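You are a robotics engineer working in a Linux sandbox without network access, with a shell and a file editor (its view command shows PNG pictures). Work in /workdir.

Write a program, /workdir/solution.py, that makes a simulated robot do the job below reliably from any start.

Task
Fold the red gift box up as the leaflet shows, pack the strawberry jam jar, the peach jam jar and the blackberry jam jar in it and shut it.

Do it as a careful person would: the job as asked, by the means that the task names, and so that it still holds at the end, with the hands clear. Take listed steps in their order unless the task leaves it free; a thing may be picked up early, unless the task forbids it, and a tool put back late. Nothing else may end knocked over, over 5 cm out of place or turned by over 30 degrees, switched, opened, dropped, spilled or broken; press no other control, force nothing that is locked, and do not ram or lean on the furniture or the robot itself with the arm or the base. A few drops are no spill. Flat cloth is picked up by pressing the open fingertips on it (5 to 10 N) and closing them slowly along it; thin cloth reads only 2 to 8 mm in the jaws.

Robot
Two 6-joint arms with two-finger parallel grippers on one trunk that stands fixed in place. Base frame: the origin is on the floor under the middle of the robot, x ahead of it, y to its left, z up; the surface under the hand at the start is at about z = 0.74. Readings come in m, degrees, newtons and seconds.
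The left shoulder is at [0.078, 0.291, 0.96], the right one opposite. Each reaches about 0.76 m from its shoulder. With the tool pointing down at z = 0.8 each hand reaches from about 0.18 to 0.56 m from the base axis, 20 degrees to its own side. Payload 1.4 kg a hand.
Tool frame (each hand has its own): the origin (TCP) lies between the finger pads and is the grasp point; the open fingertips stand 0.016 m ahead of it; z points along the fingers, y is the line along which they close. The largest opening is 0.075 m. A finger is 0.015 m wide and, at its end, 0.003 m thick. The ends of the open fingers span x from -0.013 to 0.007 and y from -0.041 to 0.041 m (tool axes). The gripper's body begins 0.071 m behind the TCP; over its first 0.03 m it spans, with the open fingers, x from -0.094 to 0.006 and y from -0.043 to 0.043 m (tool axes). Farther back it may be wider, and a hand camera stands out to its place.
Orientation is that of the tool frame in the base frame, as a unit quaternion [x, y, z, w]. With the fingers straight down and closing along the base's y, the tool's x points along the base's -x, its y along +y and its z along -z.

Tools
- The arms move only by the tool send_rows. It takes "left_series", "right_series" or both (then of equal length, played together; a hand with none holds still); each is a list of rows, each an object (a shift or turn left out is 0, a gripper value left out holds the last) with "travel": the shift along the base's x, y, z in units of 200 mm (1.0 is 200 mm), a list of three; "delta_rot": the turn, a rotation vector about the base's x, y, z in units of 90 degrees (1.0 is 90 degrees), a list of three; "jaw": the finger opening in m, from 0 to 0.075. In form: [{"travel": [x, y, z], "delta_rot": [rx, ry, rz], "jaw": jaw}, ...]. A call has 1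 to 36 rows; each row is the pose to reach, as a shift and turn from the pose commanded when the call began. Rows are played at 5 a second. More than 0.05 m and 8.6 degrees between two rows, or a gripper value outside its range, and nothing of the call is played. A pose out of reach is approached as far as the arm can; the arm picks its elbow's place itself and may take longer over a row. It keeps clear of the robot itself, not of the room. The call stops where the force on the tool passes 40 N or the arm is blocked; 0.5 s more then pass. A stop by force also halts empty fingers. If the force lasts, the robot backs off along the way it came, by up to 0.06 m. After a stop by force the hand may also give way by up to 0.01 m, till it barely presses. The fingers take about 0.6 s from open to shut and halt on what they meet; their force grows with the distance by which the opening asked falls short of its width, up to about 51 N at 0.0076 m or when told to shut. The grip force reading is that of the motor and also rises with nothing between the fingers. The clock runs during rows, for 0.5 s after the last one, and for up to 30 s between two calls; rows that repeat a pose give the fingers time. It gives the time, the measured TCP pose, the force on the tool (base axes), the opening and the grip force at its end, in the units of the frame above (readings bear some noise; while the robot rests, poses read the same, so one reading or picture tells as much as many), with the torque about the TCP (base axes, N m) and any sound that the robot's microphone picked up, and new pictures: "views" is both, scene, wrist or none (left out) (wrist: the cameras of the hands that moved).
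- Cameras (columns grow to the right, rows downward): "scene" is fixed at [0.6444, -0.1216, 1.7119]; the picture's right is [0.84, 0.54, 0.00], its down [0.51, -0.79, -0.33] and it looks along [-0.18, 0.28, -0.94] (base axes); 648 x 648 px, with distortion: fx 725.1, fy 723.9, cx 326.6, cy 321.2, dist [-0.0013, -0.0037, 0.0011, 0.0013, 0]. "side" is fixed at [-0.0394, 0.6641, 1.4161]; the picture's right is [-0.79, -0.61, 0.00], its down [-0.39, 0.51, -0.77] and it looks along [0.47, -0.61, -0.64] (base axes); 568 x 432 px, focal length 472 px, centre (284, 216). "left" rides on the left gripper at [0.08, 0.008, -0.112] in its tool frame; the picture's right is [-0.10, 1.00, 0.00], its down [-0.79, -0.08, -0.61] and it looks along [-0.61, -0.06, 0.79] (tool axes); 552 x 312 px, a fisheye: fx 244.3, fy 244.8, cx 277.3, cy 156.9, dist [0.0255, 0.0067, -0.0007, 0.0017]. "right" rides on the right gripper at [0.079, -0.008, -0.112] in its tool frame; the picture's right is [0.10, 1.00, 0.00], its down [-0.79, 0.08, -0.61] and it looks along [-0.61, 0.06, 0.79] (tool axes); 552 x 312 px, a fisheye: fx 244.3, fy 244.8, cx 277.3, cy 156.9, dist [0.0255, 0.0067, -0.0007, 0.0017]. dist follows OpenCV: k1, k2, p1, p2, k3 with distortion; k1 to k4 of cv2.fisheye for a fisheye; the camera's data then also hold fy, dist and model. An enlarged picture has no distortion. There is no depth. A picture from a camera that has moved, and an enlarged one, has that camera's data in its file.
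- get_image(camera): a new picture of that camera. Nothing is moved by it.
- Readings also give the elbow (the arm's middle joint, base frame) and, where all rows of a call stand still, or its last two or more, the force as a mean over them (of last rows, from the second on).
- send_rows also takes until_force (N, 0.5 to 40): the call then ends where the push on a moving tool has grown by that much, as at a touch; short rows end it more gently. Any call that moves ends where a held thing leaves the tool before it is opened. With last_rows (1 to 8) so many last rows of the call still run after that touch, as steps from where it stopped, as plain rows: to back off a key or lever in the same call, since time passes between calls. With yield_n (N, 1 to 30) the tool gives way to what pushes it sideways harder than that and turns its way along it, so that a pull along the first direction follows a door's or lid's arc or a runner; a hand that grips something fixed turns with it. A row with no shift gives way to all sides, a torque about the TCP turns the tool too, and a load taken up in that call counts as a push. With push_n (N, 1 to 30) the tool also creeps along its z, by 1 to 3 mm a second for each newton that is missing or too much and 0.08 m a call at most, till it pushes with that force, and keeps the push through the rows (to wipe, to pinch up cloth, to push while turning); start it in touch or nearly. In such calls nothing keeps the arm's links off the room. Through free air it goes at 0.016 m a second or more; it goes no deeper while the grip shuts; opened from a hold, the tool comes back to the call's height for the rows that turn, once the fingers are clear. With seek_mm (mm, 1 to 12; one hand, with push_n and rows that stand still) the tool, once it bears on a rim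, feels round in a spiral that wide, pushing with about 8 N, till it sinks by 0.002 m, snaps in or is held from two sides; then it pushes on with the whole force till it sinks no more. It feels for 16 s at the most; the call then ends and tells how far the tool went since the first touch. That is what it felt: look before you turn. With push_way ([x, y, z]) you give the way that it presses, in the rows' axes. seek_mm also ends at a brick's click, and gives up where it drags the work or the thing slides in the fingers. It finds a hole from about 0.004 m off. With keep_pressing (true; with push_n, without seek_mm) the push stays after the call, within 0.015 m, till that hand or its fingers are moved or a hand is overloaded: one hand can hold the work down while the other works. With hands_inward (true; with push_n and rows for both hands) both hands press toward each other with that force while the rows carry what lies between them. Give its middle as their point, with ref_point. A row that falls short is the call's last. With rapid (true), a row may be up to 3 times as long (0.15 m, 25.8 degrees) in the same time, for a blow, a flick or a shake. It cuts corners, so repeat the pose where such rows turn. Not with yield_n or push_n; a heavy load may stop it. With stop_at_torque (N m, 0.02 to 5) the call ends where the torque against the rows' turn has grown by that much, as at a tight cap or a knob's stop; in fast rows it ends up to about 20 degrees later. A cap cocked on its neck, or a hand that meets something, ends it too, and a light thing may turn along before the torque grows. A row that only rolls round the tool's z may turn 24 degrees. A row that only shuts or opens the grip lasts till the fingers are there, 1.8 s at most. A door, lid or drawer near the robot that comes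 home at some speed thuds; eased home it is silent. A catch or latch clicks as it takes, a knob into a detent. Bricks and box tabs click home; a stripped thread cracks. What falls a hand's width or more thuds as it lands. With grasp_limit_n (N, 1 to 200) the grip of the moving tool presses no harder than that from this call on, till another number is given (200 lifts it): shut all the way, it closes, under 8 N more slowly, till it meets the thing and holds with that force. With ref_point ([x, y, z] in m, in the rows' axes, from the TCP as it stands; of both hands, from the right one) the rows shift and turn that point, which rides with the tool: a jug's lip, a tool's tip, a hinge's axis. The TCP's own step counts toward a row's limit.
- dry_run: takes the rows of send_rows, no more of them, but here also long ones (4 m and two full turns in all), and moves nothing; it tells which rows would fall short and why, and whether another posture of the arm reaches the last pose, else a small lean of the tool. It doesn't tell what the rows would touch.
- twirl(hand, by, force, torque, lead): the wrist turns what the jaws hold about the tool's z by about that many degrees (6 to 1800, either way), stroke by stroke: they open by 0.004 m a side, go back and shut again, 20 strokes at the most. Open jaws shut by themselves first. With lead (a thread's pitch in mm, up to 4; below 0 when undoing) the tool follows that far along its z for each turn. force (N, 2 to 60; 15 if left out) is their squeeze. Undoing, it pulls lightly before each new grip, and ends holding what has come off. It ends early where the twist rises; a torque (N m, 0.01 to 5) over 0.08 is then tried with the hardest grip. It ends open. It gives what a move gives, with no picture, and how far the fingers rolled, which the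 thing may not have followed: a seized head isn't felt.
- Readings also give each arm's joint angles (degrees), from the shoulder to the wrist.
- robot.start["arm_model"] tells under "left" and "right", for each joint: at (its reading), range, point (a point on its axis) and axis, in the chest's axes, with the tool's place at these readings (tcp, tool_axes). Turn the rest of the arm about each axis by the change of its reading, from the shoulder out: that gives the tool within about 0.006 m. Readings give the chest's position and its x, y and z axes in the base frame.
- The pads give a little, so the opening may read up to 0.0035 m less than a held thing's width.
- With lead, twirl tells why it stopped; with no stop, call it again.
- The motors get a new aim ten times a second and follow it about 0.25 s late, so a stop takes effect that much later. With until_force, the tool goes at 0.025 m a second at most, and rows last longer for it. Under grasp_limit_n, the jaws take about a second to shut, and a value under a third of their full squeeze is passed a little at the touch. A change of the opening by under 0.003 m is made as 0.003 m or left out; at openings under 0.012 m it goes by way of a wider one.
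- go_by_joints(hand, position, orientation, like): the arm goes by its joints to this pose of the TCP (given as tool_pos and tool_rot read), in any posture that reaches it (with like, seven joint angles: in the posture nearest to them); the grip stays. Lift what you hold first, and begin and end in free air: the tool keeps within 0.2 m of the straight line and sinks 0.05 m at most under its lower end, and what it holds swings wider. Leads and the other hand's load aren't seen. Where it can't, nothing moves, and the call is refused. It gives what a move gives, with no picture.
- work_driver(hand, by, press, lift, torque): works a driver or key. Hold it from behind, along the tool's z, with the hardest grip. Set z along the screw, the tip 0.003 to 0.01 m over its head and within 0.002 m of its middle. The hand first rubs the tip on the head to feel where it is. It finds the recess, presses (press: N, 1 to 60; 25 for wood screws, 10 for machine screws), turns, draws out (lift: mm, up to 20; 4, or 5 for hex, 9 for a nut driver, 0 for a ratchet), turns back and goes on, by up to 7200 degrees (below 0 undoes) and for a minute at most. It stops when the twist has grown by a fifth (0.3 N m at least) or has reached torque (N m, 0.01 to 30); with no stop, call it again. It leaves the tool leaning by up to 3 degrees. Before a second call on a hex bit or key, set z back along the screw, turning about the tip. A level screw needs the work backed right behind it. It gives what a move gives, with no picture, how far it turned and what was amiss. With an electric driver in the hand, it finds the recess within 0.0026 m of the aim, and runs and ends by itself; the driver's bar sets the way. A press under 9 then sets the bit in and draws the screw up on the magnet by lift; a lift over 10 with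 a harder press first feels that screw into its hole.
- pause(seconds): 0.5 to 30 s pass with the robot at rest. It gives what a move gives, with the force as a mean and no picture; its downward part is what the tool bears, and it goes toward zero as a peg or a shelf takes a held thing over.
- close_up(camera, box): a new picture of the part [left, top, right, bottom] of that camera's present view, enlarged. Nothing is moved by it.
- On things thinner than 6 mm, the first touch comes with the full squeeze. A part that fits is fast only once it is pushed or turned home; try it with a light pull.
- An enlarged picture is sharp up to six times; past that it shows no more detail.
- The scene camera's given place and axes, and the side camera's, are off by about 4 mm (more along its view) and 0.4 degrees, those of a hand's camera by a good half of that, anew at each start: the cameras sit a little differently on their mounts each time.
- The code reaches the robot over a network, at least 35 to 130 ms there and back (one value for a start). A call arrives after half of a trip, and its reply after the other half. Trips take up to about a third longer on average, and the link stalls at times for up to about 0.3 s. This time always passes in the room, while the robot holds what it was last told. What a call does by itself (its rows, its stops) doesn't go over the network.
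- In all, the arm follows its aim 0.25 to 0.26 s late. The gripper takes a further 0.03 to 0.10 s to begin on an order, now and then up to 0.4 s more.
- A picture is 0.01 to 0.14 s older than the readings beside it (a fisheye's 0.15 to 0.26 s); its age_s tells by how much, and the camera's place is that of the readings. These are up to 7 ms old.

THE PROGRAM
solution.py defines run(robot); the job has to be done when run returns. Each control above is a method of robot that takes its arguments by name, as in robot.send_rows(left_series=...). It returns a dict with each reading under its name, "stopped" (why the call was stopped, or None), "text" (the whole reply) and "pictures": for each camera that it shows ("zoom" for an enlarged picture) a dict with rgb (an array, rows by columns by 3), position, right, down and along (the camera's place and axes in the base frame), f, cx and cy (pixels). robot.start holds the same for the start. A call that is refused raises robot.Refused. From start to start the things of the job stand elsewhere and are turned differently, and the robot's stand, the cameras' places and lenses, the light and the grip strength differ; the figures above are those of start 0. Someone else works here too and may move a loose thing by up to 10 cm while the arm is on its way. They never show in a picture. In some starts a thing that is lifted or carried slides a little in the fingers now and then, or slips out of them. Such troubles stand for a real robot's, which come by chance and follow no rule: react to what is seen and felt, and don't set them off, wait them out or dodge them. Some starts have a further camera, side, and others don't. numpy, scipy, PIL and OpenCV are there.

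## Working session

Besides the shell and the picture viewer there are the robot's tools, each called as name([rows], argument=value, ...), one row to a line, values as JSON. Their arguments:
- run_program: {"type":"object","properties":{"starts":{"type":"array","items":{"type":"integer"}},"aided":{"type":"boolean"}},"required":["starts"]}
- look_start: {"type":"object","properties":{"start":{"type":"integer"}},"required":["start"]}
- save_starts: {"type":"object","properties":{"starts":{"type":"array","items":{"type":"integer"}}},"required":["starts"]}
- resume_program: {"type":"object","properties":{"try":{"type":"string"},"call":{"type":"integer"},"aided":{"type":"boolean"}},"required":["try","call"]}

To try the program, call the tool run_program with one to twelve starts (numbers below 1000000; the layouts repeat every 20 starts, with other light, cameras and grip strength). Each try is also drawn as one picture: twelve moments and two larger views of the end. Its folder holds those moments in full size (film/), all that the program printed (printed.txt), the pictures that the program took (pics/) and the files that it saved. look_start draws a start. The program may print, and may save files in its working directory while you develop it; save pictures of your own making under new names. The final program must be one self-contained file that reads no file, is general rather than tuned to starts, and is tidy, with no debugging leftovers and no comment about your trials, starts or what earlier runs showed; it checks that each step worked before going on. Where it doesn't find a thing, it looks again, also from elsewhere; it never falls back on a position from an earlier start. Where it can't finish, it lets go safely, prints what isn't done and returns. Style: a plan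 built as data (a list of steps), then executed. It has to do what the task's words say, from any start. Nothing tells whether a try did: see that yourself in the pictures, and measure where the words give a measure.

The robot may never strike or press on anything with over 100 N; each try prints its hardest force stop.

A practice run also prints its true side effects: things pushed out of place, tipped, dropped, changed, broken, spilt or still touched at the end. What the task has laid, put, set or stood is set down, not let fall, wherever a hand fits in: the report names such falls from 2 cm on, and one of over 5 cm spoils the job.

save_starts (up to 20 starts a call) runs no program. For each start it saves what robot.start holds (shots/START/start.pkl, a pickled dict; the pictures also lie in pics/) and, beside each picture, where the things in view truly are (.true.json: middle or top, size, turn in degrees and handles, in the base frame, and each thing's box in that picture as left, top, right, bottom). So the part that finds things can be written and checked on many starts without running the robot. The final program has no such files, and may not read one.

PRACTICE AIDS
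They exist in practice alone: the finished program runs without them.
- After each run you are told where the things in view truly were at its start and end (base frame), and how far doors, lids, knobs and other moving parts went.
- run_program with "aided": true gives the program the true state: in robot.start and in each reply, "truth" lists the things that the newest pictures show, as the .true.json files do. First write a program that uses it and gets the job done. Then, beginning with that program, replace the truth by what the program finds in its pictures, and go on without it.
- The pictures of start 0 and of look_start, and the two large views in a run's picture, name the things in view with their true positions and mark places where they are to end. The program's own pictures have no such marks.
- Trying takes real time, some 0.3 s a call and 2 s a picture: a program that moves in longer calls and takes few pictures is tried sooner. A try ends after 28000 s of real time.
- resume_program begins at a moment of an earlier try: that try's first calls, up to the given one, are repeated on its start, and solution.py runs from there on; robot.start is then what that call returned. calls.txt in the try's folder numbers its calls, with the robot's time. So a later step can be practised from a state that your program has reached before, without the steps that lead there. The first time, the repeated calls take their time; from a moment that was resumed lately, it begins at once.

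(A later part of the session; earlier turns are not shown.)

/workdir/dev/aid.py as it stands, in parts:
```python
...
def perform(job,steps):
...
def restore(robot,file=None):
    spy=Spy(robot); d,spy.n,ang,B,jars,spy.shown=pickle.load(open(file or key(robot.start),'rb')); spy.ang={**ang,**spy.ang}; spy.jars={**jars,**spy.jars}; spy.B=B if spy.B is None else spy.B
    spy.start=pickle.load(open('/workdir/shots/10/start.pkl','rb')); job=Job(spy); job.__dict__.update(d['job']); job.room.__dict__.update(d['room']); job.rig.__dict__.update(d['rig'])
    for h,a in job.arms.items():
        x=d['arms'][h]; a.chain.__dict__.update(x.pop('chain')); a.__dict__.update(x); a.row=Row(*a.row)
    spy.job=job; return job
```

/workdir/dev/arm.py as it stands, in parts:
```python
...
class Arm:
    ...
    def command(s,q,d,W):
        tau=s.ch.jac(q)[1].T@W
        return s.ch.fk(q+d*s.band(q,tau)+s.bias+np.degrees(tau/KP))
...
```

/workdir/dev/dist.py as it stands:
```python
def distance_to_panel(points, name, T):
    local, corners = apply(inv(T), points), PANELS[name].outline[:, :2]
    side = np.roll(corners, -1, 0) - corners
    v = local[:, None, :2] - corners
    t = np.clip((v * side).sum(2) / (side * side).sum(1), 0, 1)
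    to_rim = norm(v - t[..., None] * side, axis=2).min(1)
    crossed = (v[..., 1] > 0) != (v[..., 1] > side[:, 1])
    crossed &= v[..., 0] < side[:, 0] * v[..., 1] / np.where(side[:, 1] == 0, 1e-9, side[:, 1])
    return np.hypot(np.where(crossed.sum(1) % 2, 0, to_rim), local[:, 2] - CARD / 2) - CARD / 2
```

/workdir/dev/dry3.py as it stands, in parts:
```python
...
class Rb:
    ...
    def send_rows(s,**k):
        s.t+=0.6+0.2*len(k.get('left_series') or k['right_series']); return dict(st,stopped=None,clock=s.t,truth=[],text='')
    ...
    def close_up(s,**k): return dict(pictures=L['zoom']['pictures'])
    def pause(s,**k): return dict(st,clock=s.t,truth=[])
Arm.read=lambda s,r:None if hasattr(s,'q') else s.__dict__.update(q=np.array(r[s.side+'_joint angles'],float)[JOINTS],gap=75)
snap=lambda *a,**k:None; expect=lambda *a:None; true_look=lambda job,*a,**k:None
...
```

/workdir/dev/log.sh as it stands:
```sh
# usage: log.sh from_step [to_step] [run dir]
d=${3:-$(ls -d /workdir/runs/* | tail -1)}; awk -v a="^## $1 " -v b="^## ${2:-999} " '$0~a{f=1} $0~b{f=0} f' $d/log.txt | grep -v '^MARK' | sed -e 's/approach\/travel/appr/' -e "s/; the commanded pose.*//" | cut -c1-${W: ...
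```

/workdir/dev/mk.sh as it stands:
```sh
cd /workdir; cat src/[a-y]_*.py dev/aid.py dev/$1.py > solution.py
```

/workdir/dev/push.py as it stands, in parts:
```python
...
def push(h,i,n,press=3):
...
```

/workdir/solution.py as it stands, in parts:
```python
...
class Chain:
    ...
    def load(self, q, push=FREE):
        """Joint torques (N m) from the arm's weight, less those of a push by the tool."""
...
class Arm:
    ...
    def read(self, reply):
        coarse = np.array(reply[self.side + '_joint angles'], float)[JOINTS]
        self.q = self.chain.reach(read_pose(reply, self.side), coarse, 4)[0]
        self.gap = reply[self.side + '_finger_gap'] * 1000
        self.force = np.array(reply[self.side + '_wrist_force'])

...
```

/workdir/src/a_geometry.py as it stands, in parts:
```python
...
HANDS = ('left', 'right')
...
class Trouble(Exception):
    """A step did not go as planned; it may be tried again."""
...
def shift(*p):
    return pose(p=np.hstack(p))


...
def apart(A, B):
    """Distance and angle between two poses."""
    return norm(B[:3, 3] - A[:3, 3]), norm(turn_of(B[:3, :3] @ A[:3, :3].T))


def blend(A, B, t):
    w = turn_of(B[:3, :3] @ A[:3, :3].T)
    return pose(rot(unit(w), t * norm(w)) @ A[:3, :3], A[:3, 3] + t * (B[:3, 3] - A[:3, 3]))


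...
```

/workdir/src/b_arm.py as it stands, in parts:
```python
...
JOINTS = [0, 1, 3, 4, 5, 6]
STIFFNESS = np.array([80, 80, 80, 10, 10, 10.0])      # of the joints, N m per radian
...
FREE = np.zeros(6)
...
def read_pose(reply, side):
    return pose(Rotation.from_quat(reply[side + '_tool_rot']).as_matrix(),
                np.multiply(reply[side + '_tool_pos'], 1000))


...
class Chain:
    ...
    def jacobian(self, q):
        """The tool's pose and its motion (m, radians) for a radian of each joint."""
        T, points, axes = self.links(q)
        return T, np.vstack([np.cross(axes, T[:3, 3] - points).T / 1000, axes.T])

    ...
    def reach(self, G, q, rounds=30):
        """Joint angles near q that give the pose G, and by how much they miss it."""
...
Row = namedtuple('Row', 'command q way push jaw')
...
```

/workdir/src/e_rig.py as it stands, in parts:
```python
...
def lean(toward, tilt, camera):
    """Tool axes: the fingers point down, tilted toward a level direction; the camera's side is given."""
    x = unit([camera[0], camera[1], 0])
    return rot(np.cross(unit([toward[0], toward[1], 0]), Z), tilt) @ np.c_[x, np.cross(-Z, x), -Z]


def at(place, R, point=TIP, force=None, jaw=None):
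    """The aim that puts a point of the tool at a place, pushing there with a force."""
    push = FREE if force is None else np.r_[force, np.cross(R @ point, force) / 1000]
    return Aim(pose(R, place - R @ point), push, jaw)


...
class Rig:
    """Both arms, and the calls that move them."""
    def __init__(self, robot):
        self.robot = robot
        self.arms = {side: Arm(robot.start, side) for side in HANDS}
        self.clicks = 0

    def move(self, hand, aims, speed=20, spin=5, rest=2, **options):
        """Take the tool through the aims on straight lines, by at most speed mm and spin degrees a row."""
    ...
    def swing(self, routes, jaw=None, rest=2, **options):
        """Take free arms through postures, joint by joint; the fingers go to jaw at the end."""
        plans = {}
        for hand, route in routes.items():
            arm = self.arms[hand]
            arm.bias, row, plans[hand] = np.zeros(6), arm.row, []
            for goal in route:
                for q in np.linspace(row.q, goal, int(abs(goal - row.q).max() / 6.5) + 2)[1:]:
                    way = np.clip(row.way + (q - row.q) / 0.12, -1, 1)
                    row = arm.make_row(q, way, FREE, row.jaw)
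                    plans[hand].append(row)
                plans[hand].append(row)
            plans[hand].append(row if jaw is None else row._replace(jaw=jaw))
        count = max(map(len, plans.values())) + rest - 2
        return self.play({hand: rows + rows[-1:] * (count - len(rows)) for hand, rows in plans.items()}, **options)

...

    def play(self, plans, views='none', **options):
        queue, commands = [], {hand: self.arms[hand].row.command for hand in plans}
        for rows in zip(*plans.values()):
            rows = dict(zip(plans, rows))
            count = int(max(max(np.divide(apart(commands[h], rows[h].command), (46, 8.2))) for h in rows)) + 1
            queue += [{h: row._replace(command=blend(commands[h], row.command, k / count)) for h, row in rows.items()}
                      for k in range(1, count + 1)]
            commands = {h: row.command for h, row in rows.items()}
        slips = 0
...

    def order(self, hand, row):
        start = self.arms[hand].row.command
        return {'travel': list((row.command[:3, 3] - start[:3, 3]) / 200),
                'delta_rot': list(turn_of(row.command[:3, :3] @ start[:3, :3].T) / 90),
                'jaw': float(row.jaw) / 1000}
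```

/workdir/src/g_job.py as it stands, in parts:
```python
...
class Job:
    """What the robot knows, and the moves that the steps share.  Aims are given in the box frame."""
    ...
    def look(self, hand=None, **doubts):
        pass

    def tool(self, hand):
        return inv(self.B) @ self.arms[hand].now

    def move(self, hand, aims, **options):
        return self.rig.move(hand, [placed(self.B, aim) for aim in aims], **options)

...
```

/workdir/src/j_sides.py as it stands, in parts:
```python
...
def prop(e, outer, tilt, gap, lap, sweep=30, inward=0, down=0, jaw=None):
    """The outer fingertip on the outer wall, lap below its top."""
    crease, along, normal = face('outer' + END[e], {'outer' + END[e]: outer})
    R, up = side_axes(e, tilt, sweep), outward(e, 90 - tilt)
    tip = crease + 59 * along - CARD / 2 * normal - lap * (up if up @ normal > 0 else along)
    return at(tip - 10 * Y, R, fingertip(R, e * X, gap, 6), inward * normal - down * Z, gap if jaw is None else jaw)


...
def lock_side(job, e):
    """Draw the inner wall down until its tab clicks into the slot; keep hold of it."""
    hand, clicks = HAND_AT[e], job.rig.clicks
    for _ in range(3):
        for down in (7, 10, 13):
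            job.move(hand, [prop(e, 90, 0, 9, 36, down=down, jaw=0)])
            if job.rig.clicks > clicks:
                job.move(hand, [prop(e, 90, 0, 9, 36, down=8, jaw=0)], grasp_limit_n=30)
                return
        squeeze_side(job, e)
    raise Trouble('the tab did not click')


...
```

resume_program(try="074_start10", call=341, aided=true)

```text
start 10: the program ran to its end; ended at 699 s after 26 calls; force stops 0; side effects: gift left side is still touched; gift left inner is still touched; picture: runs/077_start10/film.png
truly, at the start (base frame, m): red gift box middle [0.349, 0.135, 0.741], turned -94.0 degrees; strawberry jam jar middle [0.284, -0.252, 0.761], turned -77.0 degrees; red gift box inside top [0.353, 0.135, 0.743], turned -94.0 degrees; peach jam jar middle [0.357, -0.235, 0.761], turned -77.0 degrees; blackberry jam jar middle [0.43, -0.218, 0.761], turned -77.0 degrees; tasting jar tray middle [0.357, -0.235, 0.746], turned -77.0 degrees; red gift box front wall middle [0.274, 0.14, 0.741], turned to 0.0 degrees (shut 90.0, open 0.0); red gift box right front ear middle [0.268, 0.033, 0.741], turned to -0.0 degrees (shut 90.0, open 0.0); red gift box right outer wall middle [0.341, 0.015, 0.741], turned to -0.0 degrees (shut 90.0, open 0.0); red gift box right inner wall middle [0.336, -0.049, 0.741], turned to -0.0 degrees (shut 90.0, open 0.0); red gift box back wall middle [0.425, 0.13, 0.741], turned to -0.0 degrees (shut 90.0, open 0.0); red gift box right wall top middle [0.338, -0.017, 0.741], turned to -0.0 degrees (shut 90.0, open 0.0); red gift box right back ear middle [0.415, 0.022, 0.741], turned to 0.0 degrees (shut 90.0, open 0.0); red gift box left front ear middle [0.283, 0.247, 0.741],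 turned to -0.0 degrees (shut 90.0, open 0.0); red gift box left outer wall middle [0.358, 0.255, 0.741], turned to -0.0 degrees (shut 90.0, open 0.0); red gift box left back ear middle [0.43, 0.237, 0.741], turned to 0.0 degrees (shut 90.0, open 0.0)
truly, at the end (base frame, m): red gift box middle [0.401, 0.219, 0.741], turned -82.0 degrees; strawberry jam jar middle [0.284, -0.252, 0.761], turned -77.0 degrees; red gift box inside top [0.405, 0.219, 0.743], turned -82.0 degrees; peach jam jar middle [0.357, -0.235, 0.761], turned -77.0 degrees; blackberry jam jar middle [0.43, -0.218, 0.761], turned -77.0 degrees; red gift box left inner wall middle [0.389, 0.302, 0.773], turned to 102.5 degrees (shut 90.0, open 0.0); red gift box left outer wall middle [0.388, 0.309, 0.771], turned to 89.8 degrees (shut 90.0, open 0.0); red gift box left wall top middle [0.389, 0.305, 0.8], turned to 77.8 degrees (shut 90.0, open 0.0); red gift box left front ear middle [0.358, 0.301, 0.772], turned to 89.4 degrees (shut 90.0, open 0.0); red gift box left back ear middle [0.433, 0.312, 0.775], turned to 89.3 degrees (shut 90.0, open 0.0); red gift box front wall middle [0.351, 0.212, 0.77], turned to 81.5 degrees (shut 90.0, open 0.0); red gift box right lid wing middle [0.515, 0.133, 0.828], turned to 0.5 degrees (shut 90.0, open 0.0); red gift box back wall middle [0.463, 0.227, 0.766], turned to 56.8 degrees (shut 90.0, open 0.0); red gift box right back ear middle [0.458, 0.137, 0.775], turned to 87.2 degrees (shut 90.0, open 0.0); red gift box left lid wing middle [0.487, 0.332, 0.828], turned to 0.1 degrees (shut 90.0, open 0.0); red gift box lid middle [0.501, 0.233, 0.829], turned to 2.2 degrees (shut 90.0, open 0.0)
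truly, parts that move: red gift box front wall turns from 90 (shut) to 0 (open) degrees: 0 at the start, 0 to 90.1 on the way, 81.5 at the end; red gift box right front ear turns from 90 (shut) to 0 (open) degrees: -0 at the start, -0 to 91.5 on the way, 91.4 at the end; red gift box right outer wall turns from 90 (shut) to 0 (open) degrees: -0 at the start, -0 to 22.2 on the way, 20.7 at the end; red gift box right inner wall turns from 90 (shut) to 0 (open) degrees: -0 at the start, -0 to 17.6 on the way, 17.6 at the end; red gift box back wall turns from 90 (shut) to 0 (open) degrees: -0 at the start, -0 to 56.8 on the way, 56.8 at the end; red gift box right wall top turns from 90 (shut) to 0 (open) degrees: -0 at the start, -0 to 48.8 on the way, 48.7 at the end; red gift box right back ear turns from 90 (shut) to 0 (open) degrees: 0 at the start, 0 to 87.2 on the way, 87.2 at the end; red gift box left front ear turns from 90 (shut) to 0 (open) degrees: -0 at the start, -0 to 93.4 on the way, 89.4 at the end
TROUBLE 19 hold the back wall upright right hand out of reach, approached as far as the arm can hold_ear/approach/travel/swing/play/play
start o90.1 t68.1 i111.9 tab x84.66 z4.11 g9.2 S0.0 tip [-87.  -3.  34.] 
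D7 o90.1 t74.5 i105.7 tab x84.63 z3.43 g9.2 S9.3 tip [-88.  -2.  33.] 
lim5 o90.1 t74.8 i105.5 tab x84.72 z3.39 g9.2 S8.5 tip [-88.  -2.  33.] 
lim4 o89.9 t77.7 i102.6 tab x84.65 z3.10 g9.2 S5.8 tip [-88.  -2.  31.] 
lim3 o89.8 t77.8 i102.6 tab x84.75 z3.10 g9.2 S5.9 tip [-88.  -2.  31.] 
lim2 o89.8 t77.8 i102.5 tab x84.66 z3.10 g9.2 S5.9 tip [-88.  -2.  31.] 
lim1 o89.8 t77.8 i102.5 tab x84.66 z3.10 g9.6 S4.7 tip [-88.  -2.  31.]
```

```bash
cd /workdir; W=330 sh dev/log.sh 19 | head -12
```

```text
## 19 hold the back wall upright [397. 217. -82.]
356 684s let_go/release r(48,-44,43) e(-1,6,5) g2.6 S50 innerL=111 topL=69 box -0,4,-0,4,2
357 686s let_go/release r(17,-21,82) e(-32,29,44) g27.7 r(6,8,-0) outerR=21 back=57 innerL=112 topL=68 box -1,4,-0,1,1
358 687s approach/let_go r(45,-23,132) e(-34,27,48) g27.7 r(6,8,0) box -1,4,-0,1,1
   !! {'right hand out of reach, approached as far as the arm can': "row 14 (row 14: the arm can't take that pose from this posture; short by 0.004 m and 3.0 degrees)"}
359 690s appr r(58,27,133) e(0,0,0) g27.7 box -1,4,-0,1,0
TROUBLE right hand out of reach, approached as far as the arm can hold_ear/appr/swing/play/play
362 692s  l(-88,-2,33) e(-0,2,5) g9.2 S9 front=87 innerL=106 topL=74
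363 694s  l(-88,-2,33) e(-0,3,5) g9.2 S8
364 695s  l(-88,-2,31) e(-0,2,4) g9.2 S6 front=83 innerL=103 topL=78
365 696s  l(-88,-2,31) e(-0,2,4) g9.2 S6
366 698s  l(-88,-2,31) e(-0,3,4) g9.2 S6 front=82
```

```bash
cd /workdir; grep -n -A1 '!!' runs/077_start10/log.txt | cut -c1-400; grep -h '!!' runs/07[3-6]*/log.txt | cut -c1-300 | sort | uniq -c | sort -rn | head; W=150 sh dev/log.sh 18 19
```

```text
9:   !! {'stopped': 'stopped in row 3 (left hand): the held thing left the tool; the commanded pose is now the measured one', 'stopped in row 3 (left hand)': 'the held thing left the tool; the commanded pose is now the measured one'}
10-350 674s roll_side l(-83,-3,34) e(-0,2,4) g18.5 innerL=80 topL=83
--
21:   !! {'right hand out of reach, approached as far as the arm can': "row 14 (row 14: the arm can't take that pose from this posture; short by 0.004 m and 3.0 degrees)"}
22-359 690s approach/travel r(58,27,133) e(0,0,0) g27.7 box -1,4,-0,1,0
      1    !! {'stopped': 'stopped in row 6 (left hand): the held thing left the tool; the commanded pose is now the measured one', 'stopped in row 6 (left hand)': 'the held thing left the tool; the commanded pose is now the measured one'}
      1    !! {'heard': 'click'}
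## 18 roll the left wall in [397. 218. -82.]
342 659s appr l(-128,-23,100) e(2,1,-1) g74.9
343 661s roll_side l(-116,-4,27) e(-1,0,-0) g74.9
344 664s roll_side l(-81,-4,82) e(-1,-0,-2) g74.9 outerL=86
345 666s roll_side l(-83,-7,63) e(1,-2,-4) g46.5 outerL=90 backearL=90
346 669s roll_side l(-72,-7,53) e(1,-3,-2) g46.5 innerL=34 topL=61
347 670s roll_side l(-71,-8,47) e(1,-3,0) g43.6 innerL=41 topL=71
348 672s roll_side l(-78,-4,37) e(0,0,2) g27.7 innerL=66 topL=80
   !! {'stopped': 'stopped in row 3 (left hand): the held thing left the tool
350 674s roll_side l(-83,-3,34) e(-0,2,4) g18.5 innerL=80 topL=83
350 674s roll_side l(-83,-3,34) e(-0,2,4) g18.5
351 677s roll_side/squeeze_side l(-88,-3,34) e(-2,5,7) g9.9 S50 frontearL=90 innerL=105 topL=76 box 2,2,-1,1,0
352 678s roll_side/squeeze_side l(-88,-3,34) e(2,5,6) g8.6 S45 innerL=112 topL=68 box 2,2,-1,1,0
353 680s squeeze_side/pinch l(-88,-3,33) e(2,5,6) g9.2 S8 box 2,2,-1,0,0
354 681s roll_side l(-88,-3,34) e(1,5,6) g9.2 S8 box 2,2,-1,0,0
```

```bash
cd /workdir
cat > dev/x4.py <<'F'
def run(robot):
    rig=Rig(robot); R=lean(X,0,-X); L=rig.arms['left']
    rig.move('left',[at(np.array([349,135,790.]),R,jaw=0),at(np.array([349,135,745.]),R,jaw=0),at(np.array([349,135,745.]),R,force=-10*Z,jaw=0)])
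    def f(n,r): print(n,r['left_wrist_force'],r['left_tool_pos'],r['right_wrist_force'],r['right_tool_pos'],{k:v for k,v in r.items() if 'reach' in k or k=='stopped'})
    f('pressed',robot.pause(seconds=1))
    f('reach',robot.send_rows(right_series=[{'travel':[0.2*k,-0.1*k,0]} for k in range(1,14)]))
    f('after',robot.pause(seconds=1))
    f('again',robot.send_rows(right_series=[{'travel':[0,0,0]}]*3))
    f('back',robot.send_rows(right_series=[{'travel':[-0.2*k,0.05*k,0] } for k in range(1,7)]+[{'travel':[-1.2,0.3,0]}]*2))
    f('touch',robot.send_rows(right_series=[{'travel':[0,0,-0.1*k]} for k in range(1,16)],until_force=8))
    f('after',robot.pause(seconds=1))
F
sh dev/mk.sh x4
```

```text
(no output)
```

run_program(starts=[10], aided=true)

```text
start 10: the program crashed; ended at 4 s after 1 calls; force stops 0; side effects: gift is still touched; picture: runs/078_start10/film.png
truly, at the start (base frame, m): red gift box middle [0.349, 0.135, 0.741], turned -94.0 degrees; strawberry jam jar middle [0.284, -0.252, 0.761], turned -77.0 degrees; red gift box inside top [0.353, 0.135, 0.743], turned -94.0 degrees; peach jam jar middle [0.357, -0.235, 0.761], turned -77.0 degrees; blackberry jam jar middle [0.43, -0.218, 0.761], turned -77.0 degrees; tasting jar tray middle [0.357, -0.235, 0.746], turned -77.0 degrees; red gift box front wall middle [0.274, 0.14, 0.741], turned to 0.0 degrees (shut 90.0, open 0.0); red gift box right front ear middle [0.268, 0.033, 0.741], turned to -0.0 degrees (shut 90.0, open 0.0); red gift box right outer wall middle [0.341, 0.015, 0.741], turned to -0.0 degrees (shut 90.0, open 0.0); red gift box right inner wall middle [0.336, -0.049, 0.741], turned to -0.0 degrees (shut 90.0, open 0.0); red gift box back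 wall middle [0.425, 0.13, 0.741], turned to -0.0 degrees (shut 90.0, open 0.0); red gift box right wall top middle [0.338, -0.017, 0.741], turned to -0.0 degrees (shut 90.0, open 0.0); red gift box right back ear middle [0.415, 0.022, 0.741], turned to 0.0 degrees (shut 90.0, open 0.0); red gift box left front ear middle [0.283, 0.247, 0.741], turned to -0.0 degrees (shut 90.0, open 0.0); red gift box left outer wall middle [0.358, 0.255, 0.741], turned to -0.0 degrees (shut 90.0, open 0.0); red gift box left back ear middle [0.43, 0.237, 0.741], turned to 0.0 degrees (shut 90.0, open 0.0)
truly, at the end (base frame, m): red gift box middle [0.349, 0.135, 0.741], turned -94.0 degrees; strawberry jam jar middle [0.284, -0.252, 0.761], turned -77.0 degrees; red gift box inside top [0.353, 0.135, 0.743], turned -94.0 degrees; peach jam jar middle [0.357, -0.235, 0.761], turned -77.0 degrees; blackberry jam jar middle [0.43, -0.218, 0.761], turned -77.0 degrees; red gift box front wall middle [0.274, 0.14, 0.741], turned to 0.0 degrees (shut 90.0, open 0.0); red gift box back wall middle [0.425, 0.13, 0.741], turned to 0.0 degrees (shut 90.0, open 0.0); red gift box right outer wall middle [0.341, 0.015, 0.741], turned to 0.0 degrees (shut 90.0, open 0.0); red gift box left outer wall middle [0.358, 0.255, 0.741], turned to 0.0 degrees (shut 90.0, open 0.0); red gift box right front ear middle [0.268, 0.033, 0.741], turned to 0.0 degrees (shut 90.0, open 0.0); red gift box right back ear middle [0.415, 0.022, 0.741], turned to 0.0 degrees (shut 90.0, open 0.0); red gift box left front ear middle [0.283, 0.247, 0.741], turned to 0.0 degrees (shut 90.0, open 0.0); red gift box left back ear middle [0.43, 0.237, 0.741], turned to 0.0 degrees (shut 90.0, open 0.0); red gift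 box right wall top middle [0.338, -0.017, 0.741], turned to -0.0 degrees (shut 90.0, open 0.0); red gift box lid middle [0.498, 0.124, 0.742], turned to -0.0 degrees (shut 90.0, open 0.0); red gift box left wall top middle [0.36, 0.287, 0.741], turned to -0.0 degrees (shut 90.0, open 0.0)
truly, parts that move: red gift box front wall turns from 90 (shut) to 0 (open) degrees: 0 at the start, 0 to 0 on the way, 0 at the end; red gift box right front ear turns from 90 (shut) to 0 (open) degrees: -0 at the start, -0 to -0 on the way, 0 at the end; red gift box right outer wall turns from 90 (shut) to 0 (open) degrees: -0 at the start, -0 to -0 on the way, 0 at the end; red gift box right inner wall turns from 90 (shut) to 0 (open) degrees: -0 at the start, -0 to -0 on the way, -0 at the end; red gift box back wall turns from 90 (shut) to 0 (open) degrees: -0 at the start, -0 to -0 on the way, 0 at the end; red gift box right wall top turns from 90 (shut) to 0 (open) degrees: -0 at the start, -0 to -0 on the way, -0 at the end; red gift box right back ear turns from 90 (shut) to 0 (open) degrees: 0 at the start, 0 to 0 on the way, 0 at the end; red gift box left front ear turns from 90 (shut) to 0 (open) degrees: -0 at the start, -0 to -0 on the way, 0 at the end
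Traceback (most recent call last):
  File "solution.py", line 1778, in run
    rig.move('left',[at(np.array([349,135,790.]),R,jaw=0),at(np.array([349,135,745.]),R,jaw=0),at(np.array([349,135,745.]),R,force=-10*Z,jaw=0)])
    ~~~~~~~~^^^^^^^^^^^^^^^^^^^^^^^^^^^^^^^^^^^^^^^^^^^^^^^^^^^^^^^^^^^^^^^^^^^^^^^^^^^^^^^^^^^^^^^^^^^^^^^^^^^^^^^^^^^^^^^^^^^^^^^^^^^^^^^^^^^^^
  File "solution.py", line 626, in move
    return self.play({hand: rows + [row] * rest}, **options)
           ~~~~~~~~~^^^^^^^^^^^^^^^^^^^^^^^^^^^^^^^^^^^^^^^^
  File "solution.py", line 1734, in play
    finally: self.robot.report(list(plans))
             ~~~~~~~~~~~~~~~~~^^^^^^^^^^^^^
TypeError: Robot.__getattr__.<locals>.call() takes 0 positional arguments but 1 was given
```

```bash
cd /workdir; sed -i 's/    rig=Rig(robot); /    Rig.play=_play; rig=Rig(robot); /' dev/x4.py; sh dev/mk.sh x4; cat > dev/mock.py <<'E'
# smoke test of a fresh-start program: every call returns the start
import os,pickle; os.chdir('/tmp'); exec(open('/workdir/solution.py').read())
st=pickle.load(open('/workdir/shots/10/start.pkl','rb'))
class Rb:
    start=st; Refused=Exception
    def __getattr__(s,n): return lambda **k: dict(st,stopped=None)
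run(Rb())
E
python3 dev/mock.py | tail -2
```

```text
touch [0.2, -0.6, -0.4] [0.3151, 0.1097, 0.9815] [0.9, -0.2, -0.2] [0.3393, -0.2003, 0.9519] {'stopped': None}
after [0.2, -0.6, -0.4] [0.3151, 0.1097, 0.9815] [0.9, -0.2, -0.2] [0.3393, -0.2003, 0.9519] {'stopped': None}
```

run_program(starts=[10], aided=true)

```text
start 10: the program ran to its end; ended at 22 s after 8 calls; force stops 0; side effects: gift is still touched; picture: runs/079_start10/film.png
truly, at the start (base frame, m): red gift box middle [0.349, 0.135, 0.741], turned -94.0 degrees; strawberry jam jar middle [0.284, -0.252, 0.761], turned -77.0 degrees; red gift box inside top [0.353, 0.135, 0.743], turned -94.0 degrees; peach jam jar middle [0.357, -0.235, 0.761], turned -77.0 degrees; blackberry jam jar middle [0.43, -0.218, 0.761], turned -77.0 degrees; tasting jar tray middle [0.357, -0.235, 0.746], turned -77.0 degrees; red gift box front wall middle [0.274, 0.14, 0.741], turned to 0.0 degrees (shut 90.0, open 0.0); red gift box right front ear middle [0.268, 0.033, 0.741], turned to -0.0 degrees (shut 90.0, open 0.0); red gift box right outer wall middle [0.341, 0.015, 0.741], turned to -0.0 degrees (shut 90.0, open 0.0); red gift box right inner wall middle [0.336, -0.049, 0.741], turned to -0.0 degrees (shut 90.0, open 0.0); red gift box back wall middle [0.425, 0.13, 0.741], turned to -0.0 degrees (shut 90.0, open 0.0); red gift box right wall top middle [0.338, -0.017, 0.741], turned to -0.0 degrees (shut 90.0, open 0.0); red gift box right back ear middle [0.415, 0.022, 0.741], turned to 0.0 degrees (shut 90.0, open 0.0); red gift box left front ear middle [0.283, 0.247, 0.741], turned to -0.0 degrees (shut 90.0, open 0.0); red gift box left outer wall middle [0.358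, 0.255, 0.741], turned to -0.0 degrees (shut 90.0, open 0.0); red gift box left back ear middle [0.43, 0.237, 0.741], turned to 0.0 degrees (shut 90.0, open 0.0)
truly, at the end (base frame, m): red gift box middle [0.349, 0.135, 0.741], turned -94.0 degrees; strawberry jam jar middle [0.284, -0.253, 0.761], turned -76.0 degrees; red gift box inside top [0.353, 0.135, 0.743], turned -94.0 degrees; peach jam jar middle [0.357, -0.235, 0.761], turned -77.0 degrees; blackberry jam jar middle [0.43, -0.218, 0.761], turned -77.0 degrees; red gift box front wall middle [0.274, 0.14, 0.742], turned to 0.0 degrees (shut 90.0, open 0.0); red gift box back wall middle [0.425, 0.13, 0.742], turned to 0.0 degrees (shut 90.0, open 0.0); red gift box right outer wall middle [0.341, 0.015, 0.742], turned to 0.0 degrees (shut 90.0, open 0.0); red gift box left outer wall middle [0.358, 0.255, 0.742], turned to 0.0 degrees (shut 90.0, open 0.0); tasting jar tray middle [0.357, -0.235, 0.746], turned -77.0 degrees; red gift box right front ear middle [0.268, 0.033, 0.742], turned to 0.0 degrees (shut 90.0, open 0.0); red gift box right back ear middle [0.415, 0.022, 0.742], turned to 0.0 degrees (shut 90.0, open 0.0); red gift box left front ear middle [0.283, 0.247, 0.742], turned to 0.0 degrees (shut 90.0, open 0.0); red gift box left back ear middle [0.43, 0.237, 0.742], turned to 0.0 degrees (shut 90.0, open 0.0); red gift box right wall top middle [0.338, -0.017, 0.742], turned to -0.0 degrees (shut 90.0, open 0.0); red gift box lid middle [0.498, 0.124, 0.742], turned to -0.0 degrees (shut 90.0, open 0.0)
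truly, parts that move: red gift box front wall turns from 90 (shut) to 0 (open) degrees: 0 at the start, 0 to 0 on the way, 0 at the end; red gift box right front ear turns from 90 (shut) to 0 (open) degrees: -0 at the start, -0 to -0 on the way, 0 at the end; red gift box right outer wall turns from 90 (shut) to 0 (open) degrees: -0 at the start, -0 to -0 on the way, 0 at the end; red gift box right inner wall turns from 90 (shut) to 0 (open) degrees: -0 at the start, -0 to -0 on the way, -0 at the end; red gift box back wall turns from 90 (shut) to 0 (open) degrees: -0 at the start, -0 to -0 on the way, 0 at the end; red gift box right wall top turns from 90 (shut) to 0 (open) degrees: -0 at the start, -0 to -0 on the way, -0 at the end; red gift box right back ear turns from 90 (shut) to 0 (open) degrees: 0 at the start, 0 to 0 on the way, 0 at the end; red gift box left front ear turns from 90 (shut) to 0 (open) degrees: -0 at the start, -0 to -0 on the way, 0 at the end
pressed [1.8, 0.1, 12.9] [0.3459, 0.1346, 0.7589] [0.0, 0.0, -0.3] [0.3395, -0.2003, 0.9519] {'stopped': None}
reach [-0.9, -0.4, 12.1] [0.3459, 0.1346, 0.7589] [-6.5, 0.1, -1.6] [0.4808, -0.2688, 0.9551] {'stopped': None, 'right hand out of reach, approached as far as the arm can': 'row 4 (row 4: joint 4 at its end (1 is at the shoulder); short by 0.023 m and 0.0 degrees)'}
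after [0.4, 0.9, 12.9] [0.3459, 0.1346, 0.7589] [-4.4, 0.7, -1.1] [0.476, -0.2694, 0.9558] {'stopped': None}
again [0.2, 0.7, 12.2] [0.3459, 0.1346, 0.7589] [-4.4, 1.0, -1.3] [0.4761, -0.2694, 0.9558] {'stopped': None}
back [0.5, -0.2, 13.5] [0.3459, 0.1346, 0.7588] [3.5, -1.1, 1.6] [0.2405, -0.211, 0.9513] {'stopped': None}
touch [0.1, 0.3, 2.6] [0.3461, 0.1343, 0.7598] [0.6, -0.6, 2.7] [0.236, -0.2115, 0.7738] {'stopped': "stopped in row 10 (right hand): the force on the tool changed by as much as was asked; the commanded pose now lies on the row's line, as far along as the tool got", 'right hand out of reach, approached as far as the arm can': "row 10 (row 10: the arm would meet the robot's body; short by 0.006 m and 0.0 degrees)"}
after [0.0, 0.5, 0.9] [0.346, 0.1343, 0.76] [0.5, -0.7, 0.3] [0.236, -0.2115, 0.7739] {'stopped': None}
```

```bash
cd /workdir
cat > dev/x4.py <<'F'
def run(robot):
    Rig.play=_play; rig=Rig(robot); L=rig.arms['left']; R=rig.arms['right']
    def est(arm,r):
        W=np.r_[r[arm.side+'_wrist_force'],r[arm.side+'_torque']]; T,J=arm.chain.jacobian(arm.q)
        dq=-np.degrees(J.T@W/STIFFNESS); qc=arm.chain.reach(arm.row.command,arm.q)[0]
        C=arm.chain.tool(arm.q+dq)
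        return 'lag',(qc-arm.q).round(2),'err',(arm.q+dq-qc).round(2),(C[:3,3]-arm.row.command[:3,3]).round(1)
    def check(n,arm,t=1):
        r=robot.pause(seconds=t); arm.read(r); print(n,*est(arm,r))
    for p,t in (((330,200,900),0),((420,100,850),35),((300,300,830),-30)):
        rig.move('left',[at(np.array(p,float),lean(X,t,-X))]); check('free',L); 
    check('free4',L,4)
    rig.move('right',[at(np.array([380,-100,900.]),lean(X,20,-X))]); check('rfree',R)
    rig.move('left',[at(np.array([349,135,790.]),lean(X,0,-X),jaw=0),at(np.array([349,135,745.]),lean(X,0,-X),jaw=0),at(np.array([349,135,745.]),lean(X,0,-X),force=-10*Z,jaw=0)]); check('press',L)
    T=shift(4,-3,2)@R.row.command; t0=robot.pause(seconds=0.5)['clock']
    r=robot.go_by_joints(hand='right',position=list(T[:3,3]/1000),orientation=list(Rotation.from_matrix(T[:3,:3]).as_quat()))
    print('gbj',r['clock']-t0,{k:v for k,v in r.items() if not k.startswith(('left','right_','chest','text','truth','pict'))}); R.row=R.row._replace(command=T); check('gbj',R); check('left',L)
    rig.move('right',[at(np.array([330,-150,930.]),lean(X,0,-X))]); check('rfree',R)
F
sh dev/mk.sh x4; python3 dev/mock.py | tail -1
```

```text
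rfree lag [ 8.1   3.84 -3.44  0.62 -0.31  7.94] err [-7.98 -3.86  3.58  0.67 -0.06 -8.  ] [ -0.  -50.8   6.5]
```

run_program(starts=[10], aided=true)

```text
start 10: the program ran to its end; ended at 37 s after 17 calls; force stops 0; side effects: gift is still touched; picture: runs/080_start10/film.png
truly, at the start (base frame, m): red gift box middle [0.349, 0.135, 0.741], turned -94.0 degrees; strawberry jam jar middle [0.284, -0.252, 0.761], turned -77.0 degrees; red gift box inside top [0.353, 0.135, 0.743], turned -94.0 degrees; peach jam jar middle [0.357, -0.235, 0.761], turned -77.0 degrees; blackberry jam jar middle [0.43, -0.218, 0.761], turned -77.0 degrees; tasting jar tray middle [0.357, -0.235, 0.746], turned -77.0 degrees; red gift box front wall middle [0.274, 0.14, 0.741], turned to 0.0 degrees (shut 90.0, open 0.0); red gift box right front ear middle [0.268, 0.033, 0.741], turned to -0.0 degrees (shut 90.0, open 0.0); red gift box right outer wall middle [0.341, 0.015, 0.741], turned to -0.0 degrees (shut 90.0, open 0.0); red gift box right inner wall middle [0.336, -0.049, 0.741], turned to -0.0 degrees (shut 90.0, open 0.0); red gift box back wall middle [0.425, 0.13, 0.741], turned to -0.0 degrees (shut 90.0, open 0.0); red gift box right wall top middle [0.338, -0.017, 0.741], turned to -0.0 degrees (shut 90.0, open 0.0); red gift box right back ear middle [0.415, 0.022, 0.741], turned to 0.0 degrees (shut 90.0, open 0.0); red gift box left front ear middle [0.283, 0.247, 0.741], turned to -0.0 degrees (shut 90.0, open 0.0); red gift box left outer wall middle [0.358, 0.255, 0.741], turned to -0.0 degrees (shut 90.0, open 0.0); red gift box left back ear middle [0.43, 0.237, 0.741], turned to 0.0 degrees (shut 90.0, open 0.0)
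truly, at the end (base frame, m): red gift box middle [0.349, 0.135, 0.741], turned -94.0 degrees; strawberry jam jar middle [0.284, -0.252, 0.761], turned -77.0 degrees; red gift box inside top [0.353, 0.135, 0.743], turned -94.0 degrees; peach jam jar middle [0.357, -0.235, 0.761], turned -77.0 degrees; blackberry jam jar middle [0.43, -0.218, 0.761], turned -77.0 degrees; red gift box front wall middle [0.274, 0.14, 0.741], turned to 0.0 degrees (shut 90.0, open 0.0); red gift box back wall middle [0.425, 0.13, 0.741], turned to 0.0 degrees (shut 90.0, open 0.0); red gift box right outer wall middle [0.341, 0.015, 0.741], turned to 0.0 degrees (shut 90.0, open 0.0); red gift box left outer wall middle [0.358, 0.255, 0.741], turned to 0.0 degrees (shut 90.0, open 0.0); red gift box right front ear middle [0.268, 0.033, 0.742], turned to 0.0 degrees (shut 90.0, open 0.0); red gift box left front ear middle [0.283, 0.247, 0.742], turned to 0.0 degrees (shut 90.0, open 0.0); red gift box right back ear middle [0.415, 0.022, 0.741], turned to 0.0 degrees (shut 90.0, open 0.0); red gift box left back ear middle [0.43, 0.237, 0.741], turned to 0.0 degrees (shut 90.0, open 0.0); red gift box right wall top middle [0.338, -0.017, 0.742], turned to -0.0 degrees (shut 90.0, open 0.0); red gift box left wall top middle [0.36, 0.287, 0.742], turned to -0.0 degrees (shut 90.0, open 0.0); red gift box lid middle [0.498, 0.124, 0.741], turned to -0.0 degrees (shut 90.0, open 0.0)
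truly, parts that move: red gift box front wall turns from 90 (shut) to 0 (open) degrees: 0 at the start, 0 to 0 on the way, 0 at the end; red gift box right front ear turns from 90 (shut) to 0 (open) degrees: -0 at the start, -0 to -0 on the way, 0 at the end; red gift box right outer wall turns from 90 (shut) to 0 (open) degrees: -0 at the start, -0 to -0 on the way, 0 at the end; red gift box right inner wall turns from 90 (shut) to 0 (open) degrees: -0 at the start, -0 to -0 on the way, -0 at the end; red gift box back wall turns from 90 (shut) to 0 (open) degrees: -0 at the start, -0 to -0 on the way, 0 at the end; red gift box right wall top turns from 90 (shut) to 0 (open) degrees: -0 at the start, -0 to -0 on the way, -0 at the end; red gift box right back ear turns from 90 (shut) to 0 (open) degrees: 0 at the start, 0 to 0 on the way, 0 at the end; red gift box left front ear turns from 90 (shut) to 0 (open) degrees: -0 at the start, -0 to -0 on the way, 0 at the end
free lag [-0.4  -0.58  0.8  -0.55 -0.61 -0.9 ] err [0.36 0.93 0.28 5.98 0.95 0.01] [-25.5   9.    0.7]
free lag [ 0.29  0.79  1.17 -1.26  0.7   0.58] err [-0.1  -0.51 -1.04  0.94 -1.21  0.01] [ 1.6 -4.5  6.9]
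free lag [-0.36  0.75 -0.23  0.45  0.36 -0.7 ] err [ 0.34 -0.97 -0.8  -6.19 -0.11  0.55] [ 27.2  -2.1 -11.5]
free4 lag [-0.24  0.67 -0.1   0.39  0.44 -0.68] err [ 0.16 -0.93 -0.87 -5.18  0.34  0.18] [23.9  0.3 -9.1]
rfree lag [ 0.54  0.76  0.91 -0.74  0.87  0.43] err [-0.48 -0.43 -0.63  0.82 -0.79 -0.09] [ 0.6 -0.6  5.2]
press lag [ 0.31  2.83  1.26 -3.82  1.84  0.88] err [-0.35  0.16  0.45  2.24 -0.17 -0.77] [-11.1   7.8   0.2]
gbj 0.8000000000000007 {'stopped': None, 'clock': 30.3}
gbj lag [-0.06  0.81  0.13 -0.35  0.56 -0.27] err [ 0.07 -0.59 -0.27 -1.75 -0.43  0.51] [6.8 6.9 6.2]
left lag [ 0.24  2.88  1.19 -3.75  1.69  0.81] err [-0.09  0.07  0.38  1.52 -0.88 -0.24] [-9.3  2.6  0.4]
rfree lag [-0.18  1.   -1.41  0.82 -0.54 -0.45] err [-0.01 -1.35  0.29 -6.75  0.58  0.52] [25.6 10.4  2.7]
```

```bash
cd /workdir
python3 - <<'E'
p='src/e_rig.py'; s=open(p).read()
a=s.index("    def play(self"); b=s.index("    def order(")
s=s[:a]+'''    def anchor(self, hand):
        """Rows count from the pose last commanded, which a stop leaves unknown: command a known one."""
        arm = self.arms[hand]
        T, like = arm.row.command, np.zeros(7)
        like[JOINTS] = arm.q
        try:
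            arm.read(self.robot.go_by_joints(hand=hand, position=list(T[:3, 3] / 1000), like=list(like),
                                             orientation=list(Rotation.from_matrix(T[:3, :3]).as_quat())))
            self.adrift.discard(hand)
        except self.robot.Refused:
            pass

    def play(self, plans, slips=3, **options):
        """Send the hands' rows, in as many calls as it takes; go on after a stop for card shifting in the fingers."""
        queue, commands = [], {hand: self.arms[hand].row.command for hand in plans}
        for rows in zip(*plans.values()):
            rows = dict(zip(plans, rows))
            count = int(max(max(np.divide(apart(commands[h], rows[h].command), (46, 8.2))) for h in rows)) + 1
            queue += [{h: row._replace(command=blend(commands[h], row.command, k / count)) for h, row in rows.items()}
                      for k in range(1, count + 1)]
            commands = {h: row.command for h, row in rows.items()}
        while queue:
            batch = queue[:36]
            series = {hand + '_series': [self.order(hand, rows[hand]) for rows in batch] for hand in plans}
            reply = self.robot.send_rows(**series, **options)
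            for arm in self.arms.values():
                arm.read(reply)
            for hand, row in batch[-1].items():
                self.arms[hand].row = row
            self.clicks += 'click' in str(reply.get('heard'))
            stop = reply['stopped'] or next((key for key in reply if 'out of reach' in key), None)
            if not stop:
                queue = queue[36:]
                continue
            for hand in HANDS if reply['stopped'] else plans:
                arm = self.arms[hand]
                before, arm.row = arm.row, Row(read_pose(reply, hand), arm.q, np.zeros(6), FREE, arm.row.jaw)
                self.adrift.add(hand)
                if hand not in plans and before.push.any() and slips:
                    self.play({hand: [before] * 2}, 0)
            if 'left the tool' not in stop or not slips:
                raise Trouble(stop)
            done = int(''.join(filter(str.isdigit, stop.split('row')[-1][:4])) or 1)
            rest = queue[min(done, len(batch)) - 1:]
            return self.play({hand: [rows[hand] for rows in rest] for hand in plans}, slips - 1, **options)

'''+s[b:]
s=s.replace("        self.clicks = 0\n","        self.clicks = 0\n        self.adrift = set()     # the hands whose commanded pose is known only roughly\n")
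s=s.replace("""            arm = self.arms[hand]
            arm.bias, row, plans[hand] = np.zeros(6), arm.row, []
""","""            arm = self.arms[hand]
            if hand in self.adrift:
                self.anchor(hand)
            arm.bias, row, plans[hand] = np.zeros(6), arm.row, []
""")
open(p,'w').write(s)
p='src/j_sides.py'; s=open(p).read()
s=s.replace("""        for down in (7, 10, 13):
            job.move(hand, [prop(e, 90, 0, 9, 36, down=down, jaw=0)])
""","""        for grip, down in ((3, 7), (6, 10), (6, 13), (10, 16)):
            job.move(hand, [prop(e, 90, 0, 9, 36, down=down, jaw=0)], rest=3, grasp_limit_n=grip)
""")
open(p,'w').write(s)
E
python3 -c "
import pickle; st=pickle.load(open('/workdir/shots/10/start.pkl','rb')); print(st['left_joint angles'], st['arm_model']['left']['range'])"
cat > dev/x4.py <<'F'
def run(robot):
    Job.look=true_look; Job.find_jars=true_jars; job=restore(robot); job.rig.adrift=set(HANDS)
    if perform(job,range(18,34)):
        job.look(); snap(job,'wings'); perform(job,range(34,36)); job.look(); snap(job,'end')
F
sh dev/mk.sh x2; sed -i "s/    def pause(s,\*\*k)/    def go_by_joints(s,**k): return dict(st,clock=s.t,truth=[])\n&/" dev/dry3.py; python3 dev/dry3.py | tail -1; sh dev/mk.sh x4
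```

```text
[32.6, 18.0, 0.0, 83.3, 78.4, 90.1, 31.9] [[-148.0, 173.0], [-88.0, 118.0], [0.0, 0.0], [2.0, 175.0], [-88.0, 88.0], [2.0, 178.0], [-118.0, 118.0]]
sim 671 s, cpu 17 s
```

resume_program(try="074_start10", call=341, aided=true)

```text
start 10: the program ran to its end; ended at 747 s after 56 calls; force stops 0; side effects: gift right back ear is still touched; gift left side is still touched; gift left inner is still touched; gift lid is still touched; picture: runs/081_start10/film.png
truly, at the start (base frame, m): red gift box middle [0.349, 0.135, 0.741], turned -94.0 degrees; strawberry jam jar middle [0.284, -0.252, 0.761], turned -77.0 degrees; red gift box inside top [0.353, 0.135, 0.743], turned -94.0 degrees; peach jam jar middle [0.357, -0.235, 0.761], turned -77.0 degrees; blackberry jam jar middle [0.43, -0.218, 0.761], turned -77.0 degrees; tasting jar tray middle [0.357, -0.235, 0.746], turned -77.0 degrees; red gift box front wall middle [0.274, 0.14, 0.741], turned to 0.0 degrees (shut 90.0, open 0.0); red gift box right front ear middle [0.268, 0.033, 0.741], turned to -0.0 degrees (shut 90.0, open 0.0); red gift box right outer wall middle [0.341, 0.015, 0.741], turned to -0.0 degrees (shut 90.0, open 0.0); red gift box right inner wall middle [0.336, -0.049, 0.741], turned to -0.0 degrees (shut 90.0, open 0.0); red gift box back wall middle [0.425, 0.13, 0.741], turned to -0.0 degrees (shut 90.0, open 0.0); red gift box right wall top middle [0.338, -0.017, 0.741], turned to -0.0 degrees (shut 90.0, open 0.0); red gift box right back ear middle [0.415, 0.022, 0.741], turned to 0.0 degrees (shut 90.0, open 0.0); red gift box left front ear middle [0.283, 0.247, 0.741], turned to -0.0 degrees (shut 90.0, open 0.0); red gift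 box left outer wall middle [0.358, 0.255, 0.741], turned to -0.0 degrees (shut 90.0, open 0.0); red gift box left back ear middle [0.43, 0.237, 0.741], turned to 0.0 degrees (shut 90.0, open 0.0)
truly, at the end (base frame, m): red gift box middle [0.392, 0.215, 0.742], turned -83.0 degrees; strawberry jam jar middle [0.284, -0.252, 0.761], turned -77.0 degrees; red gift box inside top [0.396, 0.216, 0.744], turned -83.0 degrees; peach jam jar middle [0.357, -0.235, 0.761], turned -77.0 degrees; blackberry jam jar middle [0.43, -0.218, 0.761], turned -77.0 degrees; red gift box left inner wall middle [0.382, 0.299, 0.776], turned to 113.3 degrees (shut 90.0, open 0.0); red gift box left outer wall middle [0.381, 0.305, 0.772], turned to 90.1 degrees (shut 90.0, open 0.0); red gift box right back ear middle [0.428, 0.131, 0.768], turned to 90.1 degrees (shut 90.0, open 0.0); red gift box left front ear middle [0.349, 0.298, 0.774], turned to 89.6 degrees (shut 90.0, open 0.0); red gift box left wall top middle [0.381, 0.301, 0.803], turned to 66.6 degrees (shut 90.0, open 0.0); red gift box left back ear middle [0.407, 0.305, 0.77], turned to 89.6 degrees (shut 90.0, open 0.0); red gift box right outer wall middle [0.407, 0.098, 0.752], turned to 22.1 degrees (shut 90.0, open 0.0); red gift box right front ear middle [0.37, 0.125, 0.773], turned to 91.4 degrees (shut 90.0, open 0.0); red gift box right wall top middle [0.41, 0.07, 0.766], turned to 48.7 degrees (shut 90.0, open 0.0); red gift box right inner wall middle [0.41, 0.068, 0.797], turned to 17.6 degrees (shut 90.0, open 0.0); red gift box right lid wing middle [0.449, 0.12, 0.844], turned to 0.5 degrees (shut 90.0, open 0.0)
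truly, parts that move: red gift box front wall turns from 90 (shut) to 0 (open) degrees: 0 at the start, 0 to 90.2 on the way, 90 at the end; red gift box right front ear turns from 90 (shut) to 0 (open) degrees: -0 at the start, -0 to 91.5 on the way, 91.4 at the end; red gift box right outer wall turns from 90 (shut) to 0 (open) degrees: -0 at the start, -0 to 22.2 on the way, 22.1 at the end; red gift box right inner wall turns from 90 (shut) to 0 (open) degrees: -0 at the start, -0 to 17.6 on the way, 17.6 at the end; red gift box back wall turns from 90 (shut) to 0 (open) degrees: -0 at the start, -0 to 55.1 on the way, 55.1 at the end; red gift box right wall top turns from 90 (shut) to 0 (open) degrees: -0 at the start, -0 to 48.8 on the way, 48.7 at the end; red gift box right back ear turns from 90 (shut) to 0 (open) degrees: 0 at the start, 0 to 91.4 on the way, 90.1 at the end; red gift box left front ear turns from 90 (shut) to 0 (open) degrees: -0 at the start, -0 to 93.4 on the way, 89.6 at the end
TROUBLE 20 lock the left wall the tab did not click lock_side
```

```bash
cd /workdir; W=150 sh dev/log.sh 19 25 | grep -v appr
```

```text
## 19 hold the back wall upright [397. 217. -82.]
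358 683s let_go/release r(51,-46,36) e(3,3,0) g2.6 S50
359 685s let_go/release r(45,-42,44) e(-3,7,9) g27.7
365 692s hold_ear r(88,17,78) e(1,-4,-1) g27.7
366 694s hold_ear r(88,47,41) e(-1,0,0) g27.7
367 696s hold_ear/pinch r(87,47,41) e(-1,1,0) g2.0 backearR=90
368 699s hold_ear r(86,32,38) e(-2,-0,1) g2.0
369 700s hold_ear/release r(87,32,38) e(1,0,0) g2.0
370 702s hold_ear/release r(85,33,40) e(-0,1,2) g28.1 backearR=87
371 704s hold_ear r(88,33,35) e(-1,-2,-2) g28.1
372 706s hold_ear/pinch r(87,33,35) e(-1,-2,-2) g2.3 S50 backearR=90
373 709s hold_ear r(86,23,30) e(-1,-0,-0) g2.0 backearR=89 topL=64
## 20 lock the left wall [398. 216. -83.]
375 712s lock_side l(-89,-3,33) e(0,2,5) g9.2 S5 innerL=116
376 713s lock_side l(-89,-2,29) e(0,3,2) g9.2 S6 topL=64
377 715s lock_side l(-89,-3,27) e(-0,2,-0) g9.2 S6 innerL=115
378 716s lock_side l(-89,-4,27) e(-0,1,-1) g8.9 S9
379 719s lock_side/squeeze_side l(-88,-4,29) e(-1,1,2) g9.2 S50 innerL=112 topL=68 box 2,-1,-1,2,1
380 720s lock_side/squeeze_side l(-88,-3,26) e(-0,-2,-2) g8.3 S50 innerL=117 topL=63 box 1,-3,0,1,0
381 722s squeeze_side/pinch l(-87,-4,26) e(-0,-2,-1) g8.9 S9 box -0,-3,0,1,0
382 724s lock_side l(-89,-4,26) e(-1,-3,-2) g8.9 S6 box 1,-4,0,0,0
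383 726s lock_side l(-89,-3,27) e(-1,-2,-1) g9.2 S5 box 1,-4,0,0,0
384 727s lock_side l(-88,-4,24) e(0,-3,-4) g9.2 S6 box 1,-4,0,0,0
385 729s lock_side l(-88,-4,24) e(0,-3,-4) g8.9 S9 innerL=116 topL=64 box 1,-4,0,0,0
386 731s lock_side/squeeze_side l(-88,-5,26) e(-2,-4,-1) g9.2 S50 backearR=90 innerL=112 topL=68 box 1,-4,0,2,1
387 733s lock_side/squeeze_side l(-88,-5,24) e(0,-6,-4) g8.3 S50 innerL=117 topL=62 box 0,-5,0,1,0
388 734s squeeze_side/pinch l(-88,-6,24) e(0,-6,-4) g8.9 S8 box 0,-5,0,1,0
389 736s lock_side l(-88,-5,23) e(0,-8,-5) g9.2 S5 box 1,-6,1,1,0
390 738s lock_side l(-89,-4,24) e(0,-7,-4) g9.2 S6 box 1,-6,1,0,0
391 739s lock_side l(-88,-3,23) e(1,-7,-5) g9.2 S6 innerL=112 topL=68 box 1,-7,1,0,0
392 741s lock_side l(-89,-4,21) e(-0,-8,-6) g9.2 S7 box 1,-7,1,0,0
393 743s lock_side/squeeze_side l(-88,-5,24) e(-1,-8,-3) g8.9 S50 r(-2,-2,2) backearR=91 innerL=109 topL=71 box 2,-6,1,3,1
394 745s lock_side/squeeze_side l(-88,-6,21) e(0,-7,-6) g8.3 S50 backearR=90 innerL=113 topL=67 box 0,-6,0,1,0
395 746s squeeze_side/pinch l(-88,-6,22) e(0,-7,-6) g9.2 S8 box 0,-6,0,1,1
TROUBLE the tab did not click lock_side
```

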